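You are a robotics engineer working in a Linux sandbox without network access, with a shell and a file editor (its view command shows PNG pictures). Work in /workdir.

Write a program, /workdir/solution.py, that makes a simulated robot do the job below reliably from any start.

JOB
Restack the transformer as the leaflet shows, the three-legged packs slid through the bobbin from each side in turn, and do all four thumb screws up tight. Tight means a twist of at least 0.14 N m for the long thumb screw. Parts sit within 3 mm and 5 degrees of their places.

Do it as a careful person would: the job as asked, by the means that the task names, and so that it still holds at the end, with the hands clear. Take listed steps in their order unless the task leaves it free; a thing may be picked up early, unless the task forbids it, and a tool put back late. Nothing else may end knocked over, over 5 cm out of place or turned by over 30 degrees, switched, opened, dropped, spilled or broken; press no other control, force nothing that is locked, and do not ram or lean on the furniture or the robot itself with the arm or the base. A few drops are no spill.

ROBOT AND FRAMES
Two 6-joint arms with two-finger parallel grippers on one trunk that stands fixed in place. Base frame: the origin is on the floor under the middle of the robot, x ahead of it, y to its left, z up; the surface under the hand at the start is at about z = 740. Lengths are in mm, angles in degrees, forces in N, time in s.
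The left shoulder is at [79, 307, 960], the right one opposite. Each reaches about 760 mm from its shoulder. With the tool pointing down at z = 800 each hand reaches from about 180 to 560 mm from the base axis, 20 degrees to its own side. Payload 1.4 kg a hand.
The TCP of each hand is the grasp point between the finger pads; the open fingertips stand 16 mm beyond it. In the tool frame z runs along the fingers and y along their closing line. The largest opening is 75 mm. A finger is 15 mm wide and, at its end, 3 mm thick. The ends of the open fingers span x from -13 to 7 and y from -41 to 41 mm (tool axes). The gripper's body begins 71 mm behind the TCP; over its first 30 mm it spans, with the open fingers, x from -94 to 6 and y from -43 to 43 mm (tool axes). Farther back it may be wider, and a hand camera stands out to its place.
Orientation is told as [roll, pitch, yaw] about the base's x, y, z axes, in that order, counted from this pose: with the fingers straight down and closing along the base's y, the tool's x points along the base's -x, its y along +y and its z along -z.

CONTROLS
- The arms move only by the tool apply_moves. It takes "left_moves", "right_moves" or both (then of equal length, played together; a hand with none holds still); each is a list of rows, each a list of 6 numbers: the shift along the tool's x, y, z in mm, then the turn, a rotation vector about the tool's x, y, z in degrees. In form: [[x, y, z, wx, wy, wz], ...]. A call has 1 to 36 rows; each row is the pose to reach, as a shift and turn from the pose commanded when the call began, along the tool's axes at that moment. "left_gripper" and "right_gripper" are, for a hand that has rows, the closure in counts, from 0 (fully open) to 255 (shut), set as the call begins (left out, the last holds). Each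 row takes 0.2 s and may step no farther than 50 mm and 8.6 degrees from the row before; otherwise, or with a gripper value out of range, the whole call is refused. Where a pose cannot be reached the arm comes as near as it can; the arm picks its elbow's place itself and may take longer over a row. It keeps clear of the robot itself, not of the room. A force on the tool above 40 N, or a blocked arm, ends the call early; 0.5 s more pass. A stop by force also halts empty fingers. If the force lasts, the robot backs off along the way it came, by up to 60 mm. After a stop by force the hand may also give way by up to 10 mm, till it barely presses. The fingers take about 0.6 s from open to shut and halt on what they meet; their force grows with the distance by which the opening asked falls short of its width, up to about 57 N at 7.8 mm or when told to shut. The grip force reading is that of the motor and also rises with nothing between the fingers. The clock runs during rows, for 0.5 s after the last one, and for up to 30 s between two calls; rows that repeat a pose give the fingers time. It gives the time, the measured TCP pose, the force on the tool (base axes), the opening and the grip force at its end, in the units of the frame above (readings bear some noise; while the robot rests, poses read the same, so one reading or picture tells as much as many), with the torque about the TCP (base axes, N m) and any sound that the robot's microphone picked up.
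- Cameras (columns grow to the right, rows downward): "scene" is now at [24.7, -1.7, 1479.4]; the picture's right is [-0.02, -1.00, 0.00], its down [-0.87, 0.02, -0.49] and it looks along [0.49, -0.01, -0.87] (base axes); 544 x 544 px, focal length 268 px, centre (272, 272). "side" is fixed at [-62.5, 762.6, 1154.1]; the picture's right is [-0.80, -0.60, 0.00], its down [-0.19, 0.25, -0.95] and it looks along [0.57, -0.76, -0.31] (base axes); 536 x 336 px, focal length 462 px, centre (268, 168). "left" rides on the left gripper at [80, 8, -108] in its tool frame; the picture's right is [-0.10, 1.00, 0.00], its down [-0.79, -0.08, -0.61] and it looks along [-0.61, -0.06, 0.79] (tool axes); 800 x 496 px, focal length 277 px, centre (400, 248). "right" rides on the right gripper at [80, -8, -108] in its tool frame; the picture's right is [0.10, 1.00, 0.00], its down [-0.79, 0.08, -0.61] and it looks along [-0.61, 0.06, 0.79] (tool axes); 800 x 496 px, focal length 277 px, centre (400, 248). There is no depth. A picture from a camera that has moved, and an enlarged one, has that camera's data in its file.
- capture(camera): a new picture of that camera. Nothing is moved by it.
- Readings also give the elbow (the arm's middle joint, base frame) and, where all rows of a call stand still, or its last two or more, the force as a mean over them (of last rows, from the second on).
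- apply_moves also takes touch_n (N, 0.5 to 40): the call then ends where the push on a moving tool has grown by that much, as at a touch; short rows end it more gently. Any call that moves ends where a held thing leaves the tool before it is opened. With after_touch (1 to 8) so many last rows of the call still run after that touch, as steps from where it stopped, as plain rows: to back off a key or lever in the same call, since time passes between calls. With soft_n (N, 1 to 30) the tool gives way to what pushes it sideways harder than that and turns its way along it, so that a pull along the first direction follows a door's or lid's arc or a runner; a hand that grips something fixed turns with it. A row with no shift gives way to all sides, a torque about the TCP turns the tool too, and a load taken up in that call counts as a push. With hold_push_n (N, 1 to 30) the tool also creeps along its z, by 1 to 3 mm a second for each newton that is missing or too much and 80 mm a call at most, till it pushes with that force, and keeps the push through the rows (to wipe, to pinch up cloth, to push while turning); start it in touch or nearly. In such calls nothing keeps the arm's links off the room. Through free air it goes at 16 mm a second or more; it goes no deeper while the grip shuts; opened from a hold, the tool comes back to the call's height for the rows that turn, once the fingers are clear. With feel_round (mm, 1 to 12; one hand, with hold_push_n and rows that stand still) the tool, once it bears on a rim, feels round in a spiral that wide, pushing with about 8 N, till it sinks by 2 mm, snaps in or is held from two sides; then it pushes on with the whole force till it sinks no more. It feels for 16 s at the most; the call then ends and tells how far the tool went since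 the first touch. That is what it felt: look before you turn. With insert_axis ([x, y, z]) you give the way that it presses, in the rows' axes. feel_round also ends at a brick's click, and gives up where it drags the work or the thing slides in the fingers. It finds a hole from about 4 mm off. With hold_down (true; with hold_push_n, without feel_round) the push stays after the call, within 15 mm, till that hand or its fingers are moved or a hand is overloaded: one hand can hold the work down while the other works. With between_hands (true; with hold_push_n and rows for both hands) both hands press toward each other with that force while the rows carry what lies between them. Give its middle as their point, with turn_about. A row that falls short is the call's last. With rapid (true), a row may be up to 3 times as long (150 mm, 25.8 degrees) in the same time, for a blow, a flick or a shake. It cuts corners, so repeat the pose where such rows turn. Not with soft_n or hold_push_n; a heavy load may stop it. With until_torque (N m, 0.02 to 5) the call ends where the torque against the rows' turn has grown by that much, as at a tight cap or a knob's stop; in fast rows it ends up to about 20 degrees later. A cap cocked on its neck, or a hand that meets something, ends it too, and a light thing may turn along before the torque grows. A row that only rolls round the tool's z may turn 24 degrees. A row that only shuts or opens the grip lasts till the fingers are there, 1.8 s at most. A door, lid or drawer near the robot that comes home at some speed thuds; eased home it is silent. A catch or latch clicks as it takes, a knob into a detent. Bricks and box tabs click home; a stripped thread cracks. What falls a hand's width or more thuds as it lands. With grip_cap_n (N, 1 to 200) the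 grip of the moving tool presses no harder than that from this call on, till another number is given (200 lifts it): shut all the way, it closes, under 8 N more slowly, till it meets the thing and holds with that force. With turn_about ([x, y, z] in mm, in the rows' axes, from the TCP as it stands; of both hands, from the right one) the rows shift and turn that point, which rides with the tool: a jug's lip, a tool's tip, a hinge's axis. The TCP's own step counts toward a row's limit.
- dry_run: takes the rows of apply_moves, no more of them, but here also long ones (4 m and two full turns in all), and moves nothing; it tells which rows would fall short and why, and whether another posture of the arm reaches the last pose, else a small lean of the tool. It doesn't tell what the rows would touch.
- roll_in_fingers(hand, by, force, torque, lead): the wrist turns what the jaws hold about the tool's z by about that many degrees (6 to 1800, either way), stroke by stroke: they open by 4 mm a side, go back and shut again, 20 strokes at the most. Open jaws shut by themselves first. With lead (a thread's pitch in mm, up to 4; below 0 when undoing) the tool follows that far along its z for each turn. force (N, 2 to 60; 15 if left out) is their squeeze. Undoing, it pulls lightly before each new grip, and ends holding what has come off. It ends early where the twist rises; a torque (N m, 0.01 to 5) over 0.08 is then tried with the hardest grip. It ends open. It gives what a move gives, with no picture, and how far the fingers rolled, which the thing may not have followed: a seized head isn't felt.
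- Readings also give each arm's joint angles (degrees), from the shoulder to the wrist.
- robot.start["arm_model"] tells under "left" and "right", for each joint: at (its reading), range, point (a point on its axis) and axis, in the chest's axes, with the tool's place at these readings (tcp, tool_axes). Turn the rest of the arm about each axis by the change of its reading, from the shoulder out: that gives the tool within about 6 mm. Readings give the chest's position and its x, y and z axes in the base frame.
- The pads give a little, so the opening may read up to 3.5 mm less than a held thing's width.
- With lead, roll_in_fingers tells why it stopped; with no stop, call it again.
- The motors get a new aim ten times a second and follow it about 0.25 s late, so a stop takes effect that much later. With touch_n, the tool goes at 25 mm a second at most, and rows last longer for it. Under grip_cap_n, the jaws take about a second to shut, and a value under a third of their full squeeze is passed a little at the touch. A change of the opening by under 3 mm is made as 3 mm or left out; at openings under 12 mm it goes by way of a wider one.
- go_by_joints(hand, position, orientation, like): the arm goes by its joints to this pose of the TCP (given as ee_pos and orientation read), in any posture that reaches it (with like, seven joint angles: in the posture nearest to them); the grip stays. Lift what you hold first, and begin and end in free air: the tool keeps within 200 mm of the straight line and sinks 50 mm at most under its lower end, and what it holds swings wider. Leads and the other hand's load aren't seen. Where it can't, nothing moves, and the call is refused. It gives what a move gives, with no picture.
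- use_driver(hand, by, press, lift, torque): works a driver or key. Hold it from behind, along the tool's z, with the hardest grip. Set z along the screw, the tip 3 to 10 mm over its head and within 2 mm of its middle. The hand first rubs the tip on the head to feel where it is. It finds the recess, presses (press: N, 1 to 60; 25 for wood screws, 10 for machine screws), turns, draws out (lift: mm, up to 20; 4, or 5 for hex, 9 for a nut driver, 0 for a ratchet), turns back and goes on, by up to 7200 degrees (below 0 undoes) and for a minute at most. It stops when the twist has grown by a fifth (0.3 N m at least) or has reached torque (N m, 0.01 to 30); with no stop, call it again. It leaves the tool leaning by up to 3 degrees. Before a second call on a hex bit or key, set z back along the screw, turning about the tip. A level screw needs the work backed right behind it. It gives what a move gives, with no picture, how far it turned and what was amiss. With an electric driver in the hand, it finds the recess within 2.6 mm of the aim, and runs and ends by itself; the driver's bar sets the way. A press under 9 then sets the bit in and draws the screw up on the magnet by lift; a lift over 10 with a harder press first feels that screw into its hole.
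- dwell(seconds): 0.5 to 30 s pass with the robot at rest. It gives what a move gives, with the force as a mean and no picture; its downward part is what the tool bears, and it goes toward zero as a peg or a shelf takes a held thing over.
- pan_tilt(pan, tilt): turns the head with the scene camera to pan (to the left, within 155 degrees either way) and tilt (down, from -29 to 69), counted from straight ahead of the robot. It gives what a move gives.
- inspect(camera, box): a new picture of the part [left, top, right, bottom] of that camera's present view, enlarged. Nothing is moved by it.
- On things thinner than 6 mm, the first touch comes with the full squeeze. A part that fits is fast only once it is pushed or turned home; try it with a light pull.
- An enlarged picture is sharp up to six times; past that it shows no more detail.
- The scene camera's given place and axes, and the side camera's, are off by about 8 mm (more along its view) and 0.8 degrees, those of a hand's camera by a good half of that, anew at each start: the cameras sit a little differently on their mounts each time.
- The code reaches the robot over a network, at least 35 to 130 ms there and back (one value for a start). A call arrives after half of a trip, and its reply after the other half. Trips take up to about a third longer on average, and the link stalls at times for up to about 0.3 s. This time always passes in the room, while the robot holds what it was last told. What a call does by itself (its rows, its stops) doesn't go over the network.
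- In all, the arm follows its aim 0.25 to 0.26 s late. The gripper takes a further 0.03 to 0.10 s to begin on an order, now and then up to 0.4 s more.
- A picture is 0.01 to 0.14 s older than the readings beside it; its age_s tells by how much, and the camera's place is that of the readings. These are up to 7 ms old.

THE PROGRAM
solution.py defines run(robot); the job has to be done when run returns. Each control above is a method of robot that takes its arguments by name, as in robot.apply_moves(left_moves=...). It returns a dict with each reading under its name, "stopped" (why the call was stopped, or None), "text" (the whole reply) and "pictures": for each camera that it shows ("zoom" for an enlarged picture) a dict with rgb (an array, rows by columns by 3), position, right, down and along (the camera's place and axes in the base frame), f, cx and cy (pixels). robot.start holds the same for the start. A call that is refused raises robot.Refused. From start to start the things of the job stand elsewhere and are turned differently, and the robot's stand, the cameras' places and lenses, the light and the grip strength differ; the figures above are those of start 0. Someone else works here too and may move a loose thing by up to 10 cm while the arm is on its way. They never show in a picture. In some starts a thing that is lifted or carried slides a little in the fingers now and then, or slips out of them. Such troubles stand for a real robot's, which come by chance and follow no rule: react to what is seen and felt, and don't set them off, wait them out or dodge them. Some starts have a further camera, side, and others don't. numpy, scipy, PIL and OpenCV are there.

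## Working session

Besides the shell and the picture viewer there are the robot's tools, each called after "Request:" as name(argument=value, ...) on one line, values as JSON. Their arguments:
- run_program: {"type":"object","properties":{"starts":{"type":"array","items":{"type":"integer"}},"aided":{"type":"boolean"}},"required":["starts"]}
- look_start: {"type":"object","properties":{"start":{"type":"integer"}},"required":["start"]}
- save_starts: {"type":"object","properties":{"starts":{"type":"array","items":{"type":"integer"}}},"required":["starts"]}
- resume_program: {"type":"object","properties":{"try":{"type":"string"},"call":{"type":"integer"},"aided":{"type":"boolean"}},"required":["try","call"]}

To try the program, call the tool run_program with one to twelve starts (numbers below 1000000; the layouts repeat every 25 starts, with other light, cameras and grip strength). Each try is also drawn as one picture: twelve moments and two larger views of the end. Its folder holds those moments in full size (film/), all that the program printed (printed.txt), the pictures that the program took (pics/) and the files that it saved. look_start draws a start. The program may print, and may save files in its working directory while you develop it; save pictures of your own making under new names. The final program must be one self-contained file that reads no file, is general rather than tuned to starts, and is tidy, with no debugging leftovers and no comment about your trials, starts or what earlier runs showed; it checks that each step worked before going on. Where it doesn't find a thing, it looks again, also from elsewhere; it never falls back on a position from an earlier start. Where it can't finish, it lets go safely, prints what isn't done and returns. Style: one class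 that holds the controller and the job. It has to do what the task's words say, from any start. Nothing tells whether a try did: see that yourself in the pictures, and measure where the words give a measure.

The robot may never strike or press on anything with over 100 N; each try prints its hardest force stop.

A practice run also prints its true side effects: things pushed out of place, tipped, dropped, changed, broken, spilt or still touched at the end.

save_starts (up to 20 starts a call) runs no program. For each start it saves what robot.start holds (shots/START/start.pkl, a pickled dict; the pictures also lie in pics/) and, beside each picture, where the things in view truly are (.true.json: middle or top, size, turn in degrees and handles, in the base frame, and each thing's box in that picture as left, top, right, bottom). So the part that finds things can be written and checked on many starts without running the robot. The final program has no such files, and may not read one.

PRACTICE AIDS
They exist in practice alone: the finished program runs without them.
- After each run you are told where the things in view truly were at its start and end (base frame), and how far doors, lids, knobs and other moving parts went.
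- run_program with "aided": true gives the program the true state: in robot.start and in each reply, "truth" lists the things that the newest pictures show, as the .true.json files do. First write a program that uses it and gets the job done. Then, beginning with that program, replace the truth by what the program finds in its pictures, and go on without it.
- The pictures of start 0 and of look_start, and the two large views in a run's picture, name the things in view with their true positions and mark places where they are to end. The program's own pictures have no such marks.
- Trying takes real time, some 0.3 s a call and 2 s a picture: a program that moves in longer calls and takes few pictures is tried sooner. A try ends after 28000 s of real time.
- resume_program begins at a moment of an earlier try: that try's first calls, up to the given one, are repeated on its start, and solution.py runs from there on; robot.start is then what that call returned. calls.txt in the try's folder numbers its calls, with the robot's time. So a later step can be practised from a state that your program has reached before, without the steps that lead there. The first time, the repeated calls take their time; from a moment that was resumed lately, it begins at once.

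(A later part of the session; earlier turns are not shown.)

View /workdir/tmp/a.png

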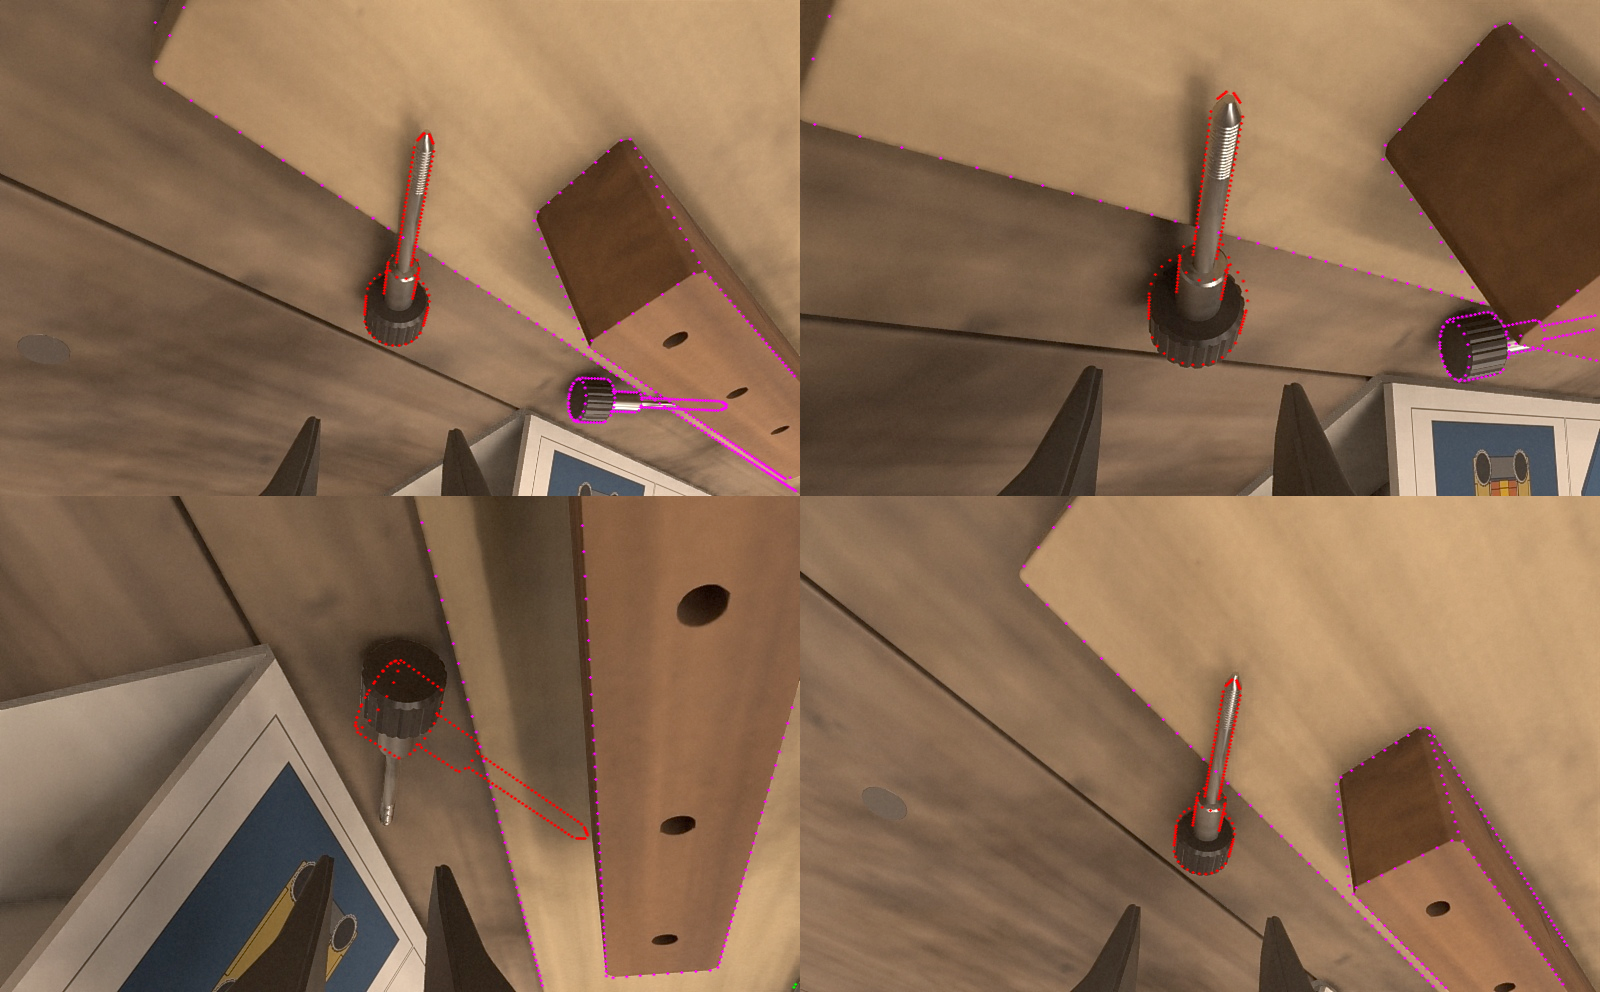

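```bash
cd /workdir && ./build.sh exp/full.py && python -c "import ast,sys;ast.parse(open('solution.py').read());print('ok')" && wc -l src/*.py && cat build.sh && cat exp/full.py && cat src/devtail.py | head -120
```

```text
ok
   105 src/devtail.py
   532 src/job.py
   487 src/job2.py
   333 src/job3.py
   143 src/kin.py
   288 src/parts.py
   410 src/vis.py
  2298 total
#!/bin/bash
# usage: build.sh main_file [state.pkl]
cd /workdir
cat src/kin.py src/vis.py src/parts.py src/job.py $(ls src/job2.py src/job3.py 2>/dev/null) src/devtail.py $1 > solution.py
if [ -n "$2" ]; then echo "RESUME = '$(realpath $2)'" >> solution.py; else echo "RESUME = None" >> solution.py; fi
python3 -m py_compile solution.py && python3 -m pyflakes solution.py 2>/dev/null
true
def main(job):
    job.do_job()
    log('END', job.progress())
BUDGET, TROUBLES = 4800, 8


# ---- development only
import time, pickle, traceback, os
np.set_printoptions(precision=2, suppress=True, linewidth=200)
_LOG = open('log.txt', 'w')
_T0 = time.time()
_S = {'calls': 0, 'clock': 0.0, 'truth': {}, 'kept': 0}
BUDGET, TROUBLES = 1e9, 1000
_RUN = {'troubles': 0}
class Enough(Exception):
    pass
def log(*a):
    if a and isinstance(a[0], str) and a[0] == 'TROUBLE':
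        _RUN['troubles'] += 1
    print('[%4d c%4d t%4d cpu%4d]' % (time.time() - _T0, _S['calls'], _S['clock'], time.process_time()), *a, file=_LOG, flush=True)
def keep(job, view, tag, **extra):
    _S['kept'] += 1
    d = {k: v for k, v in view.items() if k != 'cache'}
    d['rgb'] = cv2.imencode('.jpg', view['rgb'], [cv2.IMWRITE_JPEG_QUALITY, 96])[1]
    d.update(extra, tag=tag, call=_S['calls'], tools={h: job.tool_pose(h) for h in SIDE}, mounts={h: job.mount(h) for h in SIDE},
             things=[dict(_flat(t), T=job.pose_of(t)) for t in job.things], held=None if job.held is None else _flat(job.held), truth=_S.get('last_truth'), foot=_S.get('foot'),
             reply={k: v for k, v in job.reply.items() if k not in ('pictures', 'text', 'arm_model', 'truth')})
    with open('views.pkl', 'ab') as f:
        pickle.dump(d, f)
def trace(job, hand, T, attempt):
    with open('trace.txt', 'a') as f:
        print(_S['calls'], int(hand == 'left'), attempt, *np.r_[job.joints_for(hand, T), job.joints(hand), inverse(hand, job.command[hand]), twist(T, job.tool_pose(hand))].round(3), file=f)
def _flat(t):
    return dict(t, kind=[k is t['kind'] for k in KINDS].index(True))
class Counted:
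    def __init__(self, robot):
        self._r, self.start, self.Refused = robot, robot.start, robot.Refused
        for t in robot.start.get('truth', []):
            if 'board' in t['name']:
                _S['foot'] = np.array([t['centre'][0] + 10, t['centre'][1], 774.0])
    def __getattr__(self, name):
        f = getattr(self._r, name)
        def call(**k):
            if time.time() - _RUN.setdefault('t0', time.time()) > BUDGET or _RUN['troubles'] > TROUBLES:
                raise Enough()
            _S['calls'] += 1
            r = f(**k)
            if 'first' not in _RUN:
                _RUN.update(first=1, t0=time.time())
            _S['clock'] = r.get('clock', _S['clock'])
            if r.get('truth'):
                _S['last_truth'] = r['truth']
            for line in r.get('text', '').split('\n'):
                if any(w in line.lower() for w in ('sound', 'heard', 'thud', 'click', 'crack')):
                    log('SOUND', line[:200])
            return r
        return call
def truths(near=None, radius=60):
    out = []
    for t in _S.get('last_truth') or []:
        p = np.array(t['centre']) - _S.get('foot', 0)
        if 'board' not in t['name'] and (near is None or np.linalg.norm(p - near) < radius):
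            out.append('%s %d %d %d y%d t%d' % (t['name'][:4], *p, t.get('yaw') or 0, t.get('tilt') or 0))
    return out
def tell(job, c, z, yaw, tag):
    r, hand = job.reply, c['hand']
    head = np.r_[c['axis'], z]
    T = job.head_grip(head, yaw, c['pitch'])
    truth = _S.get('last_truth') or []
    t = [(x['centre'][2], x['yaw']) for x in truth if 'long' in x['name'] and np.linalg.norm(np.array(x['centre'][:2]) - _S['foot'][:2] - head[:2]) < 20]
    f = [(x['centre'][:2], x['yaw']) for x in truth if 'foot' in x['name']]
    log('   ' + tag, round(yaw), 'ax %.2f' % job.twist_felt(c), 'o', r[hand + '_opening'], r[hand + '_grip_force'], 'miss', twist(job.tool_pose(hand), T).round(1), t, f)
def checkpoint(job, name):
    d = {k: v for k, v in job.__dict__.items() if k not in ('robot', 'things', 'held', 'rails', 'work', 'mishaps')}
    d['squared'] = job.work is STACK
    d['reply'] = {k: v for k, v in job.reply.items() if k not in ('pictures',)}
    d['lenses'] = {c: dict(v, rgb=v['rgb'].shape) for c, v in job.lenses.items()}
    d['things'] = [_flat(t) for t in job.things]
    d['held'] = None if job.held is None else [t is job.held for t in job.things].index(True)
    d['rails'] = [([k['rails'] is m for k in KINDS].index(True), T) for m, T in job.rails]
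    pickle.dump((d, dict(_S)), open('state_%04d_%s.pkl' % (_S['calls'], name), 'wb'))
    log('CHECKPOINT', name)
def restore(robot, path):
    d, s = pickle.load(open(path, 'rb'))
    job = Restacker.__new__(Restacker)
    job.__dict__.update(d)
    _S.update(s)
    job.robot = robot
    job.__dict__.setdefault('board', ORIGIN)
    job.__dict__.setdefault('retreat', None)
    job.__dict__.setdefault('ghosts', [])
    job.__dict__.setdefault('ready', True)
    job.mishaps = (RuntimeError, ValueError) + ((robot.Refused,) if robot else ())
    job.lenses = {c: dict(v, rgb=np.zeros(v['rgb'], np.uint8)) for c, v in d['lenses'].items()}
    job.things = [dict(t, kind=KINDS[t['kind']]) for t in d['things']]
    job.work = FOOT
    if d.get('squared'):
        job.work, job.things = STACK, [t for t in job.things if not t['kind']['rails']]
    job.held = None if d['held'] is None else job.things[d['held']]
    job.rails = [(KINDS[k]['rails'], T) for k, T in d['rails']]
    return job
def run(robot):
    robot = Counted(robot)
    try:
        job = restore(robot, RESUME) if RESUME else Restacker(robot)
        main(job)
    except Exception:
        log(traceback.format_exc())
        print(traceback.format_exc()[-400:])
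```

```bash
cd /workdir && cat src/kin.py
```

```text
from functools import lru_cache

import numpy as np
import cv2
from scipy.spatial import ConvexHull
from scipy.spatial.transform import Rotation as Rot

DOWN = np.diag([-1.0, 1.0, -1.0])
SIDE, OTHER = {"left": 1.0, "right": -1.0}, {"left": "right", "right": "left"}
TABLE_HEIGHT = 740.0
LIMITS = np.array([[-140, 140], [-88, 118], [14, 175], [-88, 88], [2, 178], [-118, 118]], float)
HAND_BALLS = np.array([(0, 0, 0, 12), (-20, 0, -40, 47), (-44, 0, -80, 59), (-44, 0, -125, 36), (-44, 0, -166, 32), (80, 0, -108, 10)], float)


def turn(axis, degrees):
    """Rotation matrix about "x", "y", "z" or a vector."""
    v = np.eye(3)["xyz".index(axis)] if isinstance(axis, str) else unit(axis)
    return cv2.Rodrigues(v * np.radians(degrees))[0]


def unit(v):
    v = np.asarray(v, float)
    return v / np.linalg.norm(v)


def bearing(v):
    return np.degrees(np.arctan2(v[1], v[0]))


def pose(R=None, p=(0, 0, 0)):
    T = np.eye(4)
    if R is not None:
        T[:3, :3] = R
    T[:3, 3] = p
    return T


def inv(T):
    return pose(T[:3, :3].T, -T[:3, :3].T @ T[:3, 3])


def rotvec(R):
    return Rot.from_matrix(R[..., :3, :3]).as_rotvec(degrees=True)


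def from_rotvec(w):
    return cv2.Rodrigues(np.radians(np.asarray(w, float)))[0]


def joint_turns(axis, degrees):
    c, s = np.cos(np.radians(degrees)), np.sin(np.radians(degrees))
    i, j = (axis + 1) % 3, (axis + 2) % 3
    R = np.zeros(np.shape(degrees) + (3, 3))
    R[..., axis, axis], R[..., i, i], R[..., j, j], R[..., j, i], R[..., i, j] = 1, c, c, s, -s
    return R


def forward(hand, q, links=False):
    """Tool poses for joint angles (both arms counted as the right one is), or the joints' places."""
    q = np.moveaxis(np.asarray(q, float), -1, 0)
    R = joint_turns(2, q[0])
    shoulder = np.array([60.0, 300.0 * SIDE[hand], 960.0]) + R @ [20, 0, 0]
    elbow = shoulder + R @ joint_turns(1, q[1]) @ [0, 0, 264]
    forearm = elbow + R @ joint_turns(1, q[1] + q[2] - 90) @ [245, 0, 60]
    R = R @ joint_turns(1, q[1] + q[2] + q[3] - 180)
    wrist = forearm + R @ [0, 0, -74]
    if links:
        return np.array([shoulder, elbow, forearm, wrist])
    R = R @ joint_turns(0, 90 - q[4]) @ joint_turns(2, -q[5]) @ DOWN
    T = np.zeros(R.shape[:-2] + (4, 4))
    T[..., :3, :3], T[..., :3, 3], T[..., 3, 3] = R, wrist + R @ [44, 0, 166.3], 1
    return T


def inverse(hand, T):
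    """Joint angles for tool poses; beyond reach the elbow angle falls under its limit."""
    R = T[..., :3, :3]
    w = T[..., :3, 3] - R @ [44, 0, 166.3] - [60, 300 * SIDE[hand], 960]
    q0 = np.degrees(np.arctan2(w[..., 1], w[..., 0]))
    M = joint_turns(2, -q0) @ R @ DOWN
    side = np.arcsin(np.clip(M[..., 1, 2], -1, 1))
    pitch = np.arctan2(M[..., 0, 2], M[..., 2, 2])
    roll = np.arctan2(-M[..., 1, 0], M[..., 1, 1])
    r, z = np.hypot(w[..., 0], w[..., 1]) + 74 * np.sin(pitch) - 20, w[..., 2] + 74 * np.cos(pitch)
    fore = np.hypot(245, 60)
    c = (r * r + z * z - 264 ** 2 - fore ** 2) / (2 * 264 * fore)
    bend = np.arccos(np.clip(c, -1, 1))
    q1 = np.degrees(np.arctan2(r, z) - np.arctan2(fore * np.sin(bend), 264 + fore * np.cos(bend)))
    q2 = np.degrees(bend + np.arctan2(60, 245)) - 100 * np.maximum(c - 1, 0)
    return np.stack([q0, q1, q2, np.degrees(pitch) + 180 - q1 - q2, 90 + np.degrees(side), np.degrees(roll)], -1)


def trunk_gap(q):
    """How far the hand, as a few balls, is from the robot's trunk and from the arm's own base."""
    T = forward("right", q)
    x, y, z = np.moveaxis(T[..., None, :3, 3] + HAND_BALLS[:, :3] @ np.swapaxes(T[..., :3, :3], -1, -2), -1, 0)
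    trunk = np.hypot(np.maximum(x - 171, 0), np.maximum(z - 857, 0))
    base = np.hypot(np.maximum(np.hypot(x - 60, y + 300) - 72, 0), np.maximum(z - 1100, 0))
    return (np.minimum(trunk, base) - HAND_BALLS[:, 3]).min(-1)


def reserve(q):
    """Degrees left to the nearest joint limit; a nearly straight elbow, or a hand near the trunk, counts as near."""
    limits = np.minimum(q - LIMITS[:, 0], LIMITS[:, 1] - q).min(-1)
    return np.minimum(limits, np.minimum((q[..., 2] - 24) / 2, trunk_gap(q) / 5))


def strain(q):
    return 4 * np.exp(-reserve(q) / 8)


def read_pose(reply, hand):
    R = Rot.from_euler("xyz", reply[hand + "_orientation"], degrees=True).as_matrix() @ DOWN
    return pose(R, reply[hand + "_ee_pos"])


def closure(hand, opening):
    return {hand + "_gripper": int(round(np.clip(255 * (1 - opening / 75), 0, 255)))}


def tool(yaw, pitch=0.0, roll=0.0, p=(0, 0, 0)):
    """A tool pose; a pitch under zero leans the wrist toward the hand camera's side."""
    return pose(turn("z", yaw) @ turn("y", pitch) @ turn("x", roll) @ DOWN, p)


def shifted(T, d):
    T = np.array(T)
    T[..., :3, 3] += d
    return T


def lifted(T, dz):
    return shifted(T, [0, 0, dz])


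def between(A, B, share):
    return pose(from_rotvec(share * rotvec(B[:3, :3] @ A[:3, :3].T)) @ A[:3, :3], A[:3, 3] + share * (B[:3, 3] - A[:3, 3]))


ERROR_SPREAD = np.r_[12, 12, 3, 0.1, 0.1, 0.7, np.tile(np.r_[0.8, 1.2, 1.2, 2.5, 2.5, 2.5, 4, 4, 6, 0.6, 0.6, 0.6, 0.6, 0.6, 0.6, 0.6], 2)]
JOINT_PLAY = np.array([0.1, 0.05, 0.05, 0.1, 0.12, 0.25])
BACKLASH, LAG = 0.17, np.array([0.25, 0.27, 0.15, 0.44, 0.55, 0.53])
SLACK_LIMIT = np.array([0.5, 0.8, 1.4, 1.4, 1.2, 1.2])
```

```bash
cd /workdir && cat src/job.py
```

```text
class Restacker:
    """The controller of the two arms, and the job of restacking the transformer."""

    def __init__(self, robot):
        self.robot, self.reply, self.mishaps = robot, robot.start, (RuntimeError, ValueError, robot.Refused)
        pictures = robot.start["pictures"]
        self.command = {h: read_pose(self.reply, h) for h in SIDE}
        self.in_step = {h: False for h in SIDE}
        self.mounts = {h: inv(self.command[h]) @ camera_pose(pictures[h]) for h in SIDE}
        self.lenses = {c: make_view(pictures[c], ORIGIN) for c in ("left", "right", "scene")}
        self.scene_pose = ORIGIN
        self.foot_guess = pose(None, [460, 30, TABLE_HEIGHT - TABLE_Z])
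        self.errors = np.zeros(len(ERROR_SPREAD))
        self.sightings = {h: [] for h in SIDE}
        self.finger_fits = {}
        self.fix = {h: ORIGIN for h in SIDE}
        self.slack = {h: np.zeros(6) for h in SIDE}
        self.play = {h: 0.0 for h in SIDE}
        self.things, self.ghosts, self.rails, self.board, self.work = [], [], [], ORIGIN, FOOT
        self.held, self.retreat, self.ready = None, None, False

    # ------------------------------------------------------------ where the hands truly are
    def own_errors(self, hand, errors=None):
        """Joint offsets (6), the camera mount's error (6) and the sag of the joints that bear weight (4)."""
        errors = self.errors if errors is None else errors
        return errors[6:22] if hand == "left" else errors[22:38]

    def foot_pose(self, errors=None):
        return twisted(self.foot_guess, (self.errors if errors is None else errors)[:6])

    def mount(self, hand, errors=None):
        return twisted(self.mounts[hand], self.own_errors(hand, errors)[6:12])

    def joint_errors(self, hand, q, errors=None):
        own, a = self.own_errors(hand, errors), np.radians(q)
        forearm, wrist = a[..., 1] + a[..., 2] - 0.24, a[..., 1] + a[..., 2] + a[..., 3]
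        load = np.stack([np.sin(a[..., 1]) - 0.7, np.sin(forearm) - 0.9, np.sin(wrist), np.cos(a[..., 4])], -1)
        offsets = np.zeros(np.shape(q)) + own[:6]
        offsets[..., 1:5] += own[12:16] * load
        return offsets

    def modelled(self, hand, q, errors=None):
        """The tool's pose in the work's frame at these joint readings."""
        return inv(self.foot_pose(errors)) @ forward(hand, q + self.joint_errors(hand, q, errors))

    def joints(self, hand):
        """The joint readings, the first with its gear's play taken up."""
        return inverse(hand, read_pose(self.reply, hand)) + [self.play[hand], 0, 0, 0, 0, 0]

    def tool_pose(self, hand):
        return self.fix[hand] @ self.modelled(hand, self.joints(hand))

    def joints_for(self, hand, T):
        q = inverse(hand, self.foot_pose() @ inv(self.fix[hand]) @ T)
        return q - self.joint_errors(hand, q)

    def opening(self, hand):
        return self.reply[hand + "_opening"]

    def calibrate(self):
        """Solves for the arms' and cameras' errors from all sightings of the foot and of the fingers."""
        def misses(errors):
            out = [errors / ERROR_SPREAD]
            for hand, seen in self.sightings.items():
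                if seen:
                    T = self.modelled(hand, np.array([s["q"] for s in seen]), errors) @ self.mount(hand, errors)
                    T = T @ np.array([s["foot"] for s in seen])
                    out.append(np.einsum("nij,nj->ni", np.array([s["weight"] for s in seen]), np.c_[T[:, :3, 3], rotvec(T)]).ravel())
                if hand in self.finger_fits:
                    tool_in_camera, weight = self.finger_fits[hand]
                    out.append(weight @ twist(self.mount(hand, errors) @ tool_in_camera, ORIGIN))
            return np.concatenate(out)

        for step in range(3):
            r = misses(self.errors)
            J = np.array([misses(self.errors + 1e-3 * e) - r for e in np.eye(len(self.errors))]).T / 1e-3
            w = np.ones(len(r)) if step == 0 else 1 / np.sqrt(1 + (r / 2) ** 2)
            w[:len(self.errors)] = 1
            self.errors = self.errors - np.linalg.solve(J.T @ (J * w[:, None]), J.T @ (w * r))
        self.fix = {h: ORIGIN for h in SIDE}

    def add_sighting(self, hand, view, fit):
        q = self.joints(hand)
        T = self.modelled(hand, q + np.vstack([np.zeros(6), np.diag(JOINT_PLAY)]))
        T = T[1:] @ inv(T[0])
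        play = np.c_[T[:, :3, 3], rotvec(T)]
        spread = np.linalg.inv(fit["info"]) + play.T @ play + np.diag([0.15, 0.15, 0.15, 0.05, 0.05, 0.05]) ** 2
        self.sightings[hand].append({"q": q, "foot": inv(view["T"]) @ fit["T"], "weight": np.linalg.cholesky(np.linalg.inv(spread)).T})
        self.calibrate()

    # ------------------------------------------------------------ motion
    def send(self, hand, angles, **options):
        """Plays rows of joint commands; tells whether all of them were played."""
        commands, link, speed = [self.command[hand]], self.joints(hand)[0], 0.0
        for q in np.clip(angles, LIMITS[:, 0] + 2, LIMITS[:, 1]):
            start, end = commands[-1], forward(hand, q)
            d = twist(end, start)
            n = int(max(np.linalg.norm(d[:3]) / 49, np.linalg.norm(d[3:]) / 8.55) / (3 if options.get("rapid") else 1)) + 1
            commands += [between(start, end, k / n) for k in range(1, n + 1)]
            moved = np.clip(link, q[0] - LAG[0], q[0] + LAG[0]) - link
            link, speed = link + moved, moved if abs(moved) > 0.01 else speed
        link += 2 * BACKLASH * np.sign(speed) * np.clip(2 * abs(speed) - 0.8, 0, 1)
        for i in range(1, len(commands), 36):
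            back = inv(self.command[hand])
            rows = [[float(v) for v in twist(back @ T, ORIGIN)] for T in commands[i:i + 36]]
            self.reply = self.robot.apply_moves(**{hand + "_moves": rows}, **options)
            self.command[hand] = commands[i:i + 36][-1]
            if self.reply["stopped"] or "out of reach" in self.reply["text"]:
                log('STOP', self.reply["stopped"], self.reply["text"][-200:])  #D
                self.command[hand], self.in_step[hand], self.play[hand] = read_pose(self.reply, hand), False, 0.0
                return False
        self.play[hand] = float(np.clip(link - inverse(hand, read_pose(self.reply, hand))[0], -BACKLASH, BACKLASH))
        return True

    def follow(self, hand, path, **options):
        """Leads the joints through the readings, each commanded ahead by as much as friction holds it back."""
        if (path[-1] < LIMITS[:, 0] + 2).any() or (path[-1] > LIMITS[:, 1]).any():
            raise RuntimeError("a pose is out of the %s arm's reach" % hand)
        angles, q = [], self.joints(hand)
        lead = np.clip(inverse(hand, self.command[hand]) - self.slack[hand] - q, -LAG, LAG)
        for goal in path:
            lead, q = np.clip(lead + 10 * (goal - q), -LAG, LAG), goal
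            angles.append(q + lead + self.slack[hand])
        return self.send(hand, angles, **options)

    def glide(self, hand, *poses, step=12.0, **options):
        """Moves the tool through the poses on straight lines."""
        path = [self.tool_pose(hand)]
        for end in poses:
            start = path[-1]
            d = twist(end, start)
            n = int(max(np.linalg.norm(d[:3]) / step, np.linalg.norm(d[3:]) / 8)) + 1
            path += [between(start, end, k / n) for k in range(1, n + 1)]
        if not self.follow(hand, self.joints_for(hand, np.array(path[1:])), **options):
            raise RuntimeError("the %s arm was stopped: %s" % (hand, self.reply["stopped"]))

    def resume_step(self, hand):
        """Gives the arm an absolute command, so that the commanded pose is known again."""
        if not self.in_step[hand]:
            T = read_pose(self.reply, hand)
            try:
                self.reply = self.robot.go_by_joints(hand=hand, position=self.reply[hand + "_ee_pos"],
                                                     orientation=self.reply[hand + "_orientation"])
            except self.robot.Refused:
                log('REFUSED resume')  #D
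                return
            self.command[hand], self.in_step[hand] = T, True

    def swing(self, hand, *joint_goals):
        """Moves the joints evenly through the given readings."""
        path = [self.joints(hand)]
        for goal in joint_goals:
            T = forward(hand, np.linspace(path[-1], goal, 21))
            shift = np.linalg.norm(np.diff(T[:, :3, 3], axis=0), axis=1).max()
            angle = np.linalg.norm(rotvec(T[1:] @ np.linalg.inv(T[:-1])), axis=1).max()
            n = int(20 * max(shift / (30 if self.holds(hand) else 45), angle / 8.2)) + 1
            path += list(np.linspace(path[-1], goal, n + 1)[1:])
        self.slack[hand] = np.zeros(6)
        if not self.follow(hand, path[1:] + path[-1:]):
            raise RuntimeError("the %s arm was stopped: %s" % (hand, self.reply["stopped"]))

    def miss(self, hand, T, marks):
        """How far, along each axis, the tool's marks are at the most from where T puts them."""
        return np.abs(move(T, marks) - move(self.tool_pose(hand), marks)).max(0)

    def learn(self, hand, T):
        """Corrects the later commands by the miss of a move to T; a small miss is mostly chance."""
        size = np.linalg.norm(twist(T, self.tool_pose(hand))) ** 2
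        change = 0.8 * size / (size + 0.6) * (self.joints_for(hand, T) - self.joints(hand))
        self.slack[hand] = np.clip(self.slack[hand] + change, -SLACK_LIMIT, SLACK_LIMIT)

    def approach(self, hand, T, run_up, tolerance, marks=FINGER_MARKS, tries=4):
        """Comes to a pose from one side, anew till the tool's marks rest within the tolerance; tells whether they do."""
        start = shifted(T, run_up)
        for attempt in range(tries):
            self.glide(hand, start, start, between(start, T, 0.4), between(start, T, 0.75), T)
            self.learn(hand, T)
            if (self.miss(hand, T, marks) < tolerance).all():
                return True
        return False

    def jaws(self, hand, opening, rows=None, **options):
        """Opens or shuts the fingers, the joints commanded to where they rest."""
        rows = rows or 1 + int(abs(opening - self.opening(hand)) / 25)
        self.send(hand, [self.joints(hand) + self.slack[hand]] * rows, **closure(hand, opening), **options)
        return self.opening(hand)

    # ------------------------------------------------------------ room to move
    def holds(self, hand):
        return self.held is not None and self.held["hand"] == hand

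    def hand_items(self, hand, T=None):
        """The hand's shape and that of its load, with their poses."""
        T = self.tool_pose(hand) if T is None else T
        load = [(self.held["kind"], T @ self.held["grip"])] if self.holds(hand) else []
        return [(hand_shape(round(self.opening(hand))), T)] + load

    def arm_points(self, hand, q):
        links = move(inv(self.foot_pose()), forward(hand, q, links=True))
        return np.vstack([np.linspace(a, b, 6) for a, b in zip(links[1:], links[2:])])

    def arm_solids(self, hand, T):
        """The solids of the hand, its fingers near shut, and of its arm, with the tool at T."""
        links = [(corners + p, planes - np.outer(planes[:, :3] @ p, [0, 0, 0, 1]))
                 for p in self.arm_points(hand, self.joints_for(hand, T)) for corners, planes in LINK["solids"]]
        return moved_solids(T, hand_shape(HEAD_WIDTH)["solids"]) + links

    def pose_of(self, thing):
        return self.tool_pose(thing["hand"]) @ thing["grip"] if thing is self.held else thing["T"]

    def items(self, *without):
        return [(t["kind"], self.pose_of(t)) for t in self.things if not any(t is other for other in without)]

    def surroundings(self, hand=None, without=None):
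        """All that a hand must keep off, the other arm too if the hand is named; the floors count a little lower than they are."""
        items = [(model, lifted(self.board, -1.0)) for model in (ROOM, FIXTURE)] + [(self.work, ORIGIN), (MAST, inv(self.foot_pose()))]
        items += self.rails + self.items(without, self.held)
        if hand:
            other = OTHER[hand]
            items += self.hand_items(other) + [(LINK, pose(None, p)) for p in self.arm_points(other, self.joints(other))]
        return bulk(items)

    def room_at(self, hand, body, T, world, far=15.0):
        """The clearance of the hand and the arm with the tool at T."""
        arm = gap(self.arm_points(hand, self.joints_for(hand, T)), world, 45 + far) - 45
        return min(clearance(body, T, world, far), arm)

    def route(self, hand, goal, margin):
        """Joint goals that lead to the goal's readings over all obstacles."""
        world, body = self.surroundings(hand), bulk(self.hand_items(hand, ORIGIN))
        ends = [self.joints(hand), goal]
        poses = [self.fix[hand] @ self.modelled(hand, q) for q in ends]
        needs = [min(margin, clearance(body, T, world, margin) - 1.5) for T in poses]
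        best = None
        for height, inward in ((-99, 0), (50, 0), (80, 0), (110, 0), (140, 30), (180, 60), (220, 120)):
            path = list(ends)
            for k, T in enumerate(poses):
                if T[2, 3] < height - 10:
                    back = unit(np.r_[move(inv(self.foot_pose()), [60, 300 * SIDE[hand], 0])[:2] - T[:2, 3], 0])
                    via = self.joints_for(hand, shifted(T, inward * back + [0, 0, height - T[2, 3]]))
                    path.insert(len(path) - 1, np.clip(via, LIMITS[:, 0] + [4, 4, 20, 4, 4, 4], LIMITS[:, 1] - 4))
            steps = np.vstack([np.linspace(a, b, int(np.abs(b - a).max() / 4 + np.abs(b - a)[:3].max() / 2) + 2) for a, b in zip(path, path[1:])])
            worst = margin
            for q, T in zip(steps, self.fix[hand] @ self.modelled(hand, steps)):
                need = min([margin] + [n + 0.15 * np.linalg.norm(twist(T, end)) for n, end in zip(needs, poses)])
                worst = min(worst, clearance(body, T, world, margin) - need, gap(self.arm_points(hand, q), world, 60) - 45)
                if best and worst < best[0]:
                    break
            if best is None or worst > best[0]:
                best = worst, path[1:]
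            if worst >= 0:
                break
        if best[0] < -0.7 * margin:
            raise RuntimeError("no free way for the %s hand" % hand)
        return best[1]

    def travel(self, hand, T, margin=15.0):
        self.resume_step(hand)
        if np.linalg.norm(twist(T, self.tool_pose(hand))) > 90:
            self.fix[hand] = ORIGIN
        self.swing(hand, *self.route(hand, self.joints_for(hand, T), margin))

    def park(self, hand):
        rest = inv(self.foot_pose()) @ tool(20 * SIDE[hand], 0, 0, [250, 520 * SIDE[hand], 1000])
        if np.linalg.norm(twist(rest, self.tool_pose(hand))) > 40:
            self.travel(hand, rest, 25)

    # ------------------------------------------------------------ looking
    def cover(self, camera):
        """The solids of the hands that may stand in a camera's way."""
< truncated lines 273-293 >
...))[0]
        low, high = np.clip(uv.min(0), 0, 544), np.clip(uv.max(0), 0, 544)
        counts = np.ceil((high - low) / 105).astype(int)
        size = int(((high - low) / counts).max())
        left, top = np.clip((low + high - counts * size) / 2, 0, 544 - counts * size).astype(int).tolist()
        tiles = [[self.robot.inspect(camera="scene", box=[u, v, u + size, v + size])["pictures"]["zoom"]
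                  for u in range(left, left + counts[0] * size, size)] for v in range(top, top + counts[1] * size, size)]
        whole = dict(tiles[0][0], rgb=np.vstack([np.hstack([tile["rgb"] for tile in row]) for row in tiles]))
        return make_view(whole, self.scene_pose, self.cover("scene"))

    def viewpoints(self, hand, target, distances, heights=(35, 50, 65, 80)):
        """Reachable tool poses from which the hand's camera looks at the target past its fingers."""
        poses = []
        for height in heights:
            for heading in range(0, 360, 20):
                towards = turn("z", heading) @ turn("y", height)
                for spin in (0, 45, -45, 90, -90):
                    R = towards @ turn("x", spin) @ turn("y", -76) @ DOWN
                    poses += [pose(R, target - d * towards[:, 0] - R @ self.mount(hand)[:3, 3]) for d in distances]
        poses = np.array(poses)
        q = self.joints_for(hand, poses)
        return poses[reserve(q) > 6], q[reserve(q) > 6]

    def viewpoint(self, hand, points, cost, distances=(190, 240), blockers=(), margin=20.0, heights=(35, 50, 65, 80)):
        """The cheapest free pose for a look at the points; cost takes the sight line's direction and the joint angles."""
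        target = points.mean(0)
        world, body = self.surroundings(hand), bulk(self.hand_items(hand, ORIGIN))
        poses, q = self.viewpoints(hand, target, distances, heights)
        eyes = (poses @ self.mount(hand))[:, :3, 3]
        costs = np.array([cost(unit(target - eye), angles) + np.linalg.norm(target - eye) / 200 for eye, angles in zip(eyes, q)])
        best, choice = np.inf, None
        for i in np.argsort(costs):
            if costs[i] >= best:
                break
            total = costs[i] + 8 * hidden(points, eyes[i], in_line(blockers, eyes[i], target, 50)).mean()
            if total < best and self.room_at(hand, body, poses[i], world, margin) > margin - 0.01:
                best, choice = total, poses[i]
        return choice

    def part_solids(self, *without):
        return [s for model, T in self.items(*without) for s in moved_solids(T, model["solids"])]

    def fixed_solids(self):
        return self.work["solids"] + moved_solids(self.board, RACK_SHAPE["solids"])

    def known_solids(self, without=None):
        return self.fixed_solids() + self.part_solids(without)

    def fit_foot(self, view, radius):
        """Where the foot shows in the view, at most radius mm from where it should; once all the screws are in, they help."""
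        view, screws = crop(view, ORIGIN[:3, 3], 130, self.part_solids()), self.placed(SCREW)
        model = joined([(STACK, ORIGIN)] + [(SCREW, t["T"]) for t in screws], view, ORIGIN) if len(screws) == SCREW["count"] else self.work
        spread = np.array([0.5, 0.5, 0.5, 0.12, 0.12, 0.15]) * radius
        guesses = [ORIGIN]
        if radius > 12:
            guesses = [pose(turn("z", yaw), step * unit(view["T"][:3, 3])) for yaw in (-6, -3, 0, 3, 6) for step in (-12, 0, 12)]
        starts = search(model, guesses, view, radius, grain=1.0 if radius > 12 else 0.6, keep=3 if radius > 12 else 1)
        reaches = (3, 2, 1.5, 1, 0.6, 0.4, 0.3) if radius > 5 else (1.5, 1, 0.6, 0.4, 0.3)
        fits = [refine(model, T, [view], spread, ORIGIN, reaches) for T in starts + ([ORIGIN] if radius < 12 else [])]
        return max(fits, key=lambda fit: fit["match"], default={"match": 0.0, "count": 0, "T": ORIGIN})

    def fit_foot_on_board(self, view, guesses, radius):
        """Where the foot stands near the guesses, in a view of the scene camera."""
        view = crop(view, guesses[0][:3, 3], 130 + radius, self.part_solids())
        fits = [refine(self.work, T, [view], (3, 3, 0.3, 0.05, 0.05, 1.5), None, (3, 2, 1.2, 0.8, 0.6))
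                for T in guesses[:1] + search(self.work, guesses, view, radius, True, 0.8, 2)]
        return max(fits, key=evidence)

    def follow_foot(self, view):
        """Takes the work's frame along if the foot has been shifted on the board."""
        fit = self.fit_foot_on_board(view, [pose(turn("z", yaw)) for yaw in (0, 4, -4)], 10)
        for uv in () if trusted(fit) else blobs(view, "blue", 110, ORIGIN[:3, 3])[:2]:
            place = on_level(view, uv, PLATE_Z) * [1, 1, 0]
            fit = max(fit, self.fit_foot_on_board(view, [pose(turn("z", yaw), place) for yaw in range(-40, 41, 4)], 65), key=evidence)
        log('  foot', round(fit["match"], 2), fit["count"], twist(fit["T"], ORIGIN))  #D
        x, y, _, _, _, yaw = twist(fit["T"], ORIGIN)
        if trusted(fit) and np.linalg.norm([x, y, 1.5 * yaw]) > 1.8:
            shift = pose(turn("z", yaw), (x, y, 0))
            self.foot_guess = twisted(self.foot_pose() @ shift, -self.errors[:6])
            self.scene_pose, self.board, self.fix = inv(shift) @ self.scene_pose, inv(shift) @ self.board, {h: ORIGIN for h in SIDE}
            self.rails = [(model, inv(shift) @ T) for model, T in self.rails]
            for thing in self.things:
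                thing["T"] = thing["T"] if thing["placed"] else inv(shift) @ thing["T"]
            view["T"], view["cover"] = self.scene_pose, self.cover("scene")

    def anchor(self, hand, view, T):
        """Corrects the hand's pose, and the view's, by the pose T at which the work was seen."""
        self.fix[hand] = inv(T) @ self.fix[hand]
        view["T"], view["cover"] = self.eye(hand), self.cover(hand)

    def find_foot(self):
        """Finds the foot with the scene camera, which sets the work's frame."""
        for pan, tilt in ((0, 58), (12, 52), (-12, 64)):
            self.reply = self.robot.pan_tilt(pan=pan, tilt=tilt)
            picture = self.robot.capture(camera="scene")["pictures"]["scene"]
            camera = camera_pose(picture)
            whole = make_view(picture, camera)
            for uv in blobs(whole, "blue", 110, self.foot_guess[:3, 3])[:4]:
                place = on_level(whole, uv, TABLE_HEIGHT - TABLE_Z + PLATE_Z) - [0, 0, PLATE_Z]
                self.scene_pose = inv(pose(None, place)) @ camera
                view = dict(self.picture("scene", FOOT["points"], 75), cover=[])
                starts = search(FOOT, [pose(turn("z", yaw)) for yaw in range(-12, 13, 4)], view, 70, grain=1.2, keep=4)
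                fit = max((refine(FOOT, T, [view], (20, 20, 20, 0.6, 0.6, 2), None, (3, 2, 1.5, 1, 0.6, 0.4)) for T in starts),
                          key=lambda item: item["match"], default={"match": 0.0})
                log('foot', place, fit["match"])  #D
                if fit["match"] > 0.55:
                    self.scene_pose = inv(fit["T"]) @ self.scene_pose
                    middle = project(whole, place + fit["T"][:3, 3])[0]
                    self.foot_guess = pose(turn("z", rotvec(fit["T"])[2]), on_level(whole, middle, place[2]))
                    return
        raise RuntimeError("the transformer's foot was not found")

    def survey(self):
        """Looks over the whole board with the scene camera, the arms out of the way."""
        for hand in SIDE:
            self.park(hand)
        view = self.overview()
        self.follow_foot(view)
        self.notice(view, 6, KINDS)

    def settled(self, kind, T, view):
        """A part's seen pose, right way up and moved along the line of sight till it rests on its floor or its rails."""
        T = max((T @ twin for twin in kind["twins"]), key=lambda twin: round(twin[2, 2], 3))
        floors = floor_height(move(T, kind["points"]), self.board, 1.5)
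        if kind["rails"] and T[2, 2] > 0.98 and np.ptp(floors) == 0:
            T = pose(turn("z", bearing(T[:3, 0])), T[:3, 3])
        height, ray = (move(T, kind["points"])[:, 2] - floors).min(), unit(T[:3, 3] - view["T"][:3, 3])
        if kind["rails"] and (height > RAIL_HEIGHT / 2 or not self.rails or any(np.linalg.norm((T - R)[:2, 3]) < 8 for _, R in self.rails)):
            height -= RAIL_HEIGHT
        return shifted(T, ray * height / max(-ray[2], 0.5)) if abs(height) < 6 else T

    def refit(self, thing, view, radius):
        """The score and the pose of a loose part's fit near its known pose."""
        kind, T = thing["kind"], thing["T"]
        guesses = [pose(turn("z", yaw) @ T[:3, :3], T[:3, 3]) for yaw in ((-7, -3, 0, 3, 7) if radius > 6 else (-2.5, 0, 2.5))]
        tilt = 0.5 if kind["rails"] and T[2, 2] == 1 else 5.0
        fit = fit_part(kind, guesses, crop(view, T[:3, 3], 75 + radius, self.known_solids(thing)), radius, (4, 4, 2, tilt, tilt, 8), keep=3)
        log('  refit', kind["name"], round(fit["score"], 2), fit["count"], twist(fit.get("T", T), T))  #D
        return fit["score"], self.settled(kind, fit.get("T", T), view)

    def in_view(self, thing, view):
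        """The share of the part that the view should show."""
        points = move(thing["T"], thing["kind"]["points"][::4])
        uv, depth = project(view, points)
        inside = (depth > 20) & (uv > 0).all(1) & (uv < view["rgb"].shape[1::-1]).all(1)
        blockers = in_line(view["cover"] + self.known_solids(thing), view["T"][:3, 3], thing["T"][:3, 3], 65)
        return float((inside & ~hidden(points, view["T"][:3, 3], blockers)).mean())

    def missing(self, kind):
        return 0 if self.work is STACK and kind["rails"] else kind["count"] - sum(t["kind"] is kind for t in self.things)

    def notice(self, view, radius, kinds):
        """Brings the list of loose parts up to date with a view."""
        for thing in [t for t in self.things if not t["placed"] and t is not self.held]:
            share = self.in_view(thing, view)
            if share > 0.45:
                score, T = self.refit(thing, view, radius)
                if score > LIKELY:
                    thing["T"] = T
                elif share > 0.75:
                    self.things = [t for t in self.things if t is not thing]
        self.discover(view, kinds)

    def discover(self, view, kinds):
        """Lists the missing parts that a view shows; a place where a part was sought in vain counts for less."""
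        for kind in kinds:
            known = self.known_solids() + moved_solids(self.board, ROOM["solids"][1:])
            for fit in find_parts(kind, view, known, self.missing(kind), self.board) if self.missing(kind) else ():
                T = self.settled(kind, fit["T"], view)
                doubt = sum(np.linalg.norm(T[:3, 3] - place) < 15 for place in self.ghosts)
                overlap = -gap(move(T, kind["points"]), bulk([(self.work, ORIGIN), (RACK_SHAPE, self.board)] + self.items()), 1)
                log('  found', kind["name"], round(fit["score"], 2), twist(T, ORIGIN), doubt, round(overlap, 1), self.missing(kind))  #D
                if self.missing(kind) and fit["score"] - 0.15 * doubt > LIKELY and overlap < 1.8:
                    self.things.append({"kind": kind, "T": T, "placed": False})
        keep(self, view, 'notice')  #D

    def calibrate_fingers(self, hand):
        """Finds the fingers in their own camera's pictures, at two openings."""
        T, known = ORIGIN, np.diag(1 / np.array([6, 6, 8, 0.7, 0.7, 0.7]) ** 2)
        for opening in (40, 75):
            outline = finger_outline(self.jaws(hand, opening, 4))
            view = self.picture(hand, move(self.tool_pose(hand), outline["points"]), 14)
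            view["T"], view["cover"] = self.mount(hand), []
            starts = [T]
            if opening < 75:
                starts = search(outline, [pose(None, step * unit(view["T"][:3, 3])) for step in (-10, -5, 0, 5, 10)], view, 14, keep=4)
            fit = max((refine(outline, start, [view], known, T, (2.5, 1.6, 1, 0.6, 0.4, 0.3)) for start in starts), key=lambda item: item["match"])
            log(hand, 'fingers', round(fit["match"], 2), twist(fit["T"], ORIGIN))  #D
            if fit["match"] < 0.45:
                return
            T, known = fit["T"], fit["info"]
        spread = np.linalg.inv(known) + np.diag([0.1, 0.1, 0.1, 0.2, 0.1, 0.1]) ** 2
        self.finger_fits[hand] = inv(self.mount(hand)) @ T, np.linalg.cholesky(np.linalg.inv(spread)).T
        self.calibrate()

    def calibrate_arm(self, hand):
        """Looks at the foot from several postures, each as unlike the earlier ones as can be."""
        tried, frame = [], np.array([(x, y, 0.0) for x in (-30, 0, 30) for y in (-25, 0, 25)])

        def cost(direction, q):
            if not tried:
                return np.abs(q[3:] - [45, 90, 0]).sum() / 40 + abs(direction[2] + 0.85)
            strain = np.maximum(np.abs(q[3:] - [50, 90, 0]) - [45, 40, 100], 0).sum()
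            return (strain - min(np.linalg.norm((q - other) * [2, 2, 1, 1, 1.3, 0.5]) for other in tried)) / 25

        while len(self.sightings[hand]) < 5 and len(tried) < 9:
            first = len(self.sightings[hand]) < 2
            T = self.viewpoint(hand, frame, cost, (240,) if first else (200,), self.part_solids(), 45 if first else 25, (50, 65, 80))
            if T is None:
                break
            self.travel(hand, T, 40 if first else 25)
            tried.append(self.joints(hand))
            if hand not in self.finger_fits:
                self.calibrate_fingers(hand)
            view = self.picture(hand, FOOT["points"], 30 if first else 10)
            fit = self.fit_foot(view, 35 if first else 14)
            log(hand, 'sight', round(fit["match"], 2), twist(fit["T"], ORIGIN), tried[-1].round())  #D
            if fit["match"] > 0.55:
                self.add_sighting(hand, view, fit)
        if len(self.sightings[hand]) < 3:
            raise RuntimeError("the %s hand's camera doesn't find the foot" % hand)
        self.park(hand)

    def set_up(self):
        """Finds the foot, the board and the parts, and learns the errors of the arms and their cameras."""
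        for hand in SIDE:
            self.park(hand)
        if not self.rails:
            self.find_foot()
            view = self.overview()
            fit = refine(joined([(FOOT, ORIGIN), (FIXTURE, ORIGIN)], view, ORIGIN), ORIGIN, [view], (2, 2, 4, 0.6, 0.6, 0.6), None, (5, 3, 2, 1.2, 0.8))
            log('survey', fit["match"], twist(fit["T"], ORIGIN))  #D
            if fit["match"] > 0.4:
                view["T"] = self.scene_pose = inv(fit["T"]) @ self.scene_pose
            self.notice(view, 6, KINDS)
            self.rails = [(t["kind"]["rails"], pose(turn("z", bearing(t["T"][:3, 0])), (*t["T"][:2, 3], BOARD_Z + 11)))
                          for t in self.things if t["kind"]["rails"]]
        for hand in SIDE:
            self.calibrate_arm(hand)
        self.ready = True
```

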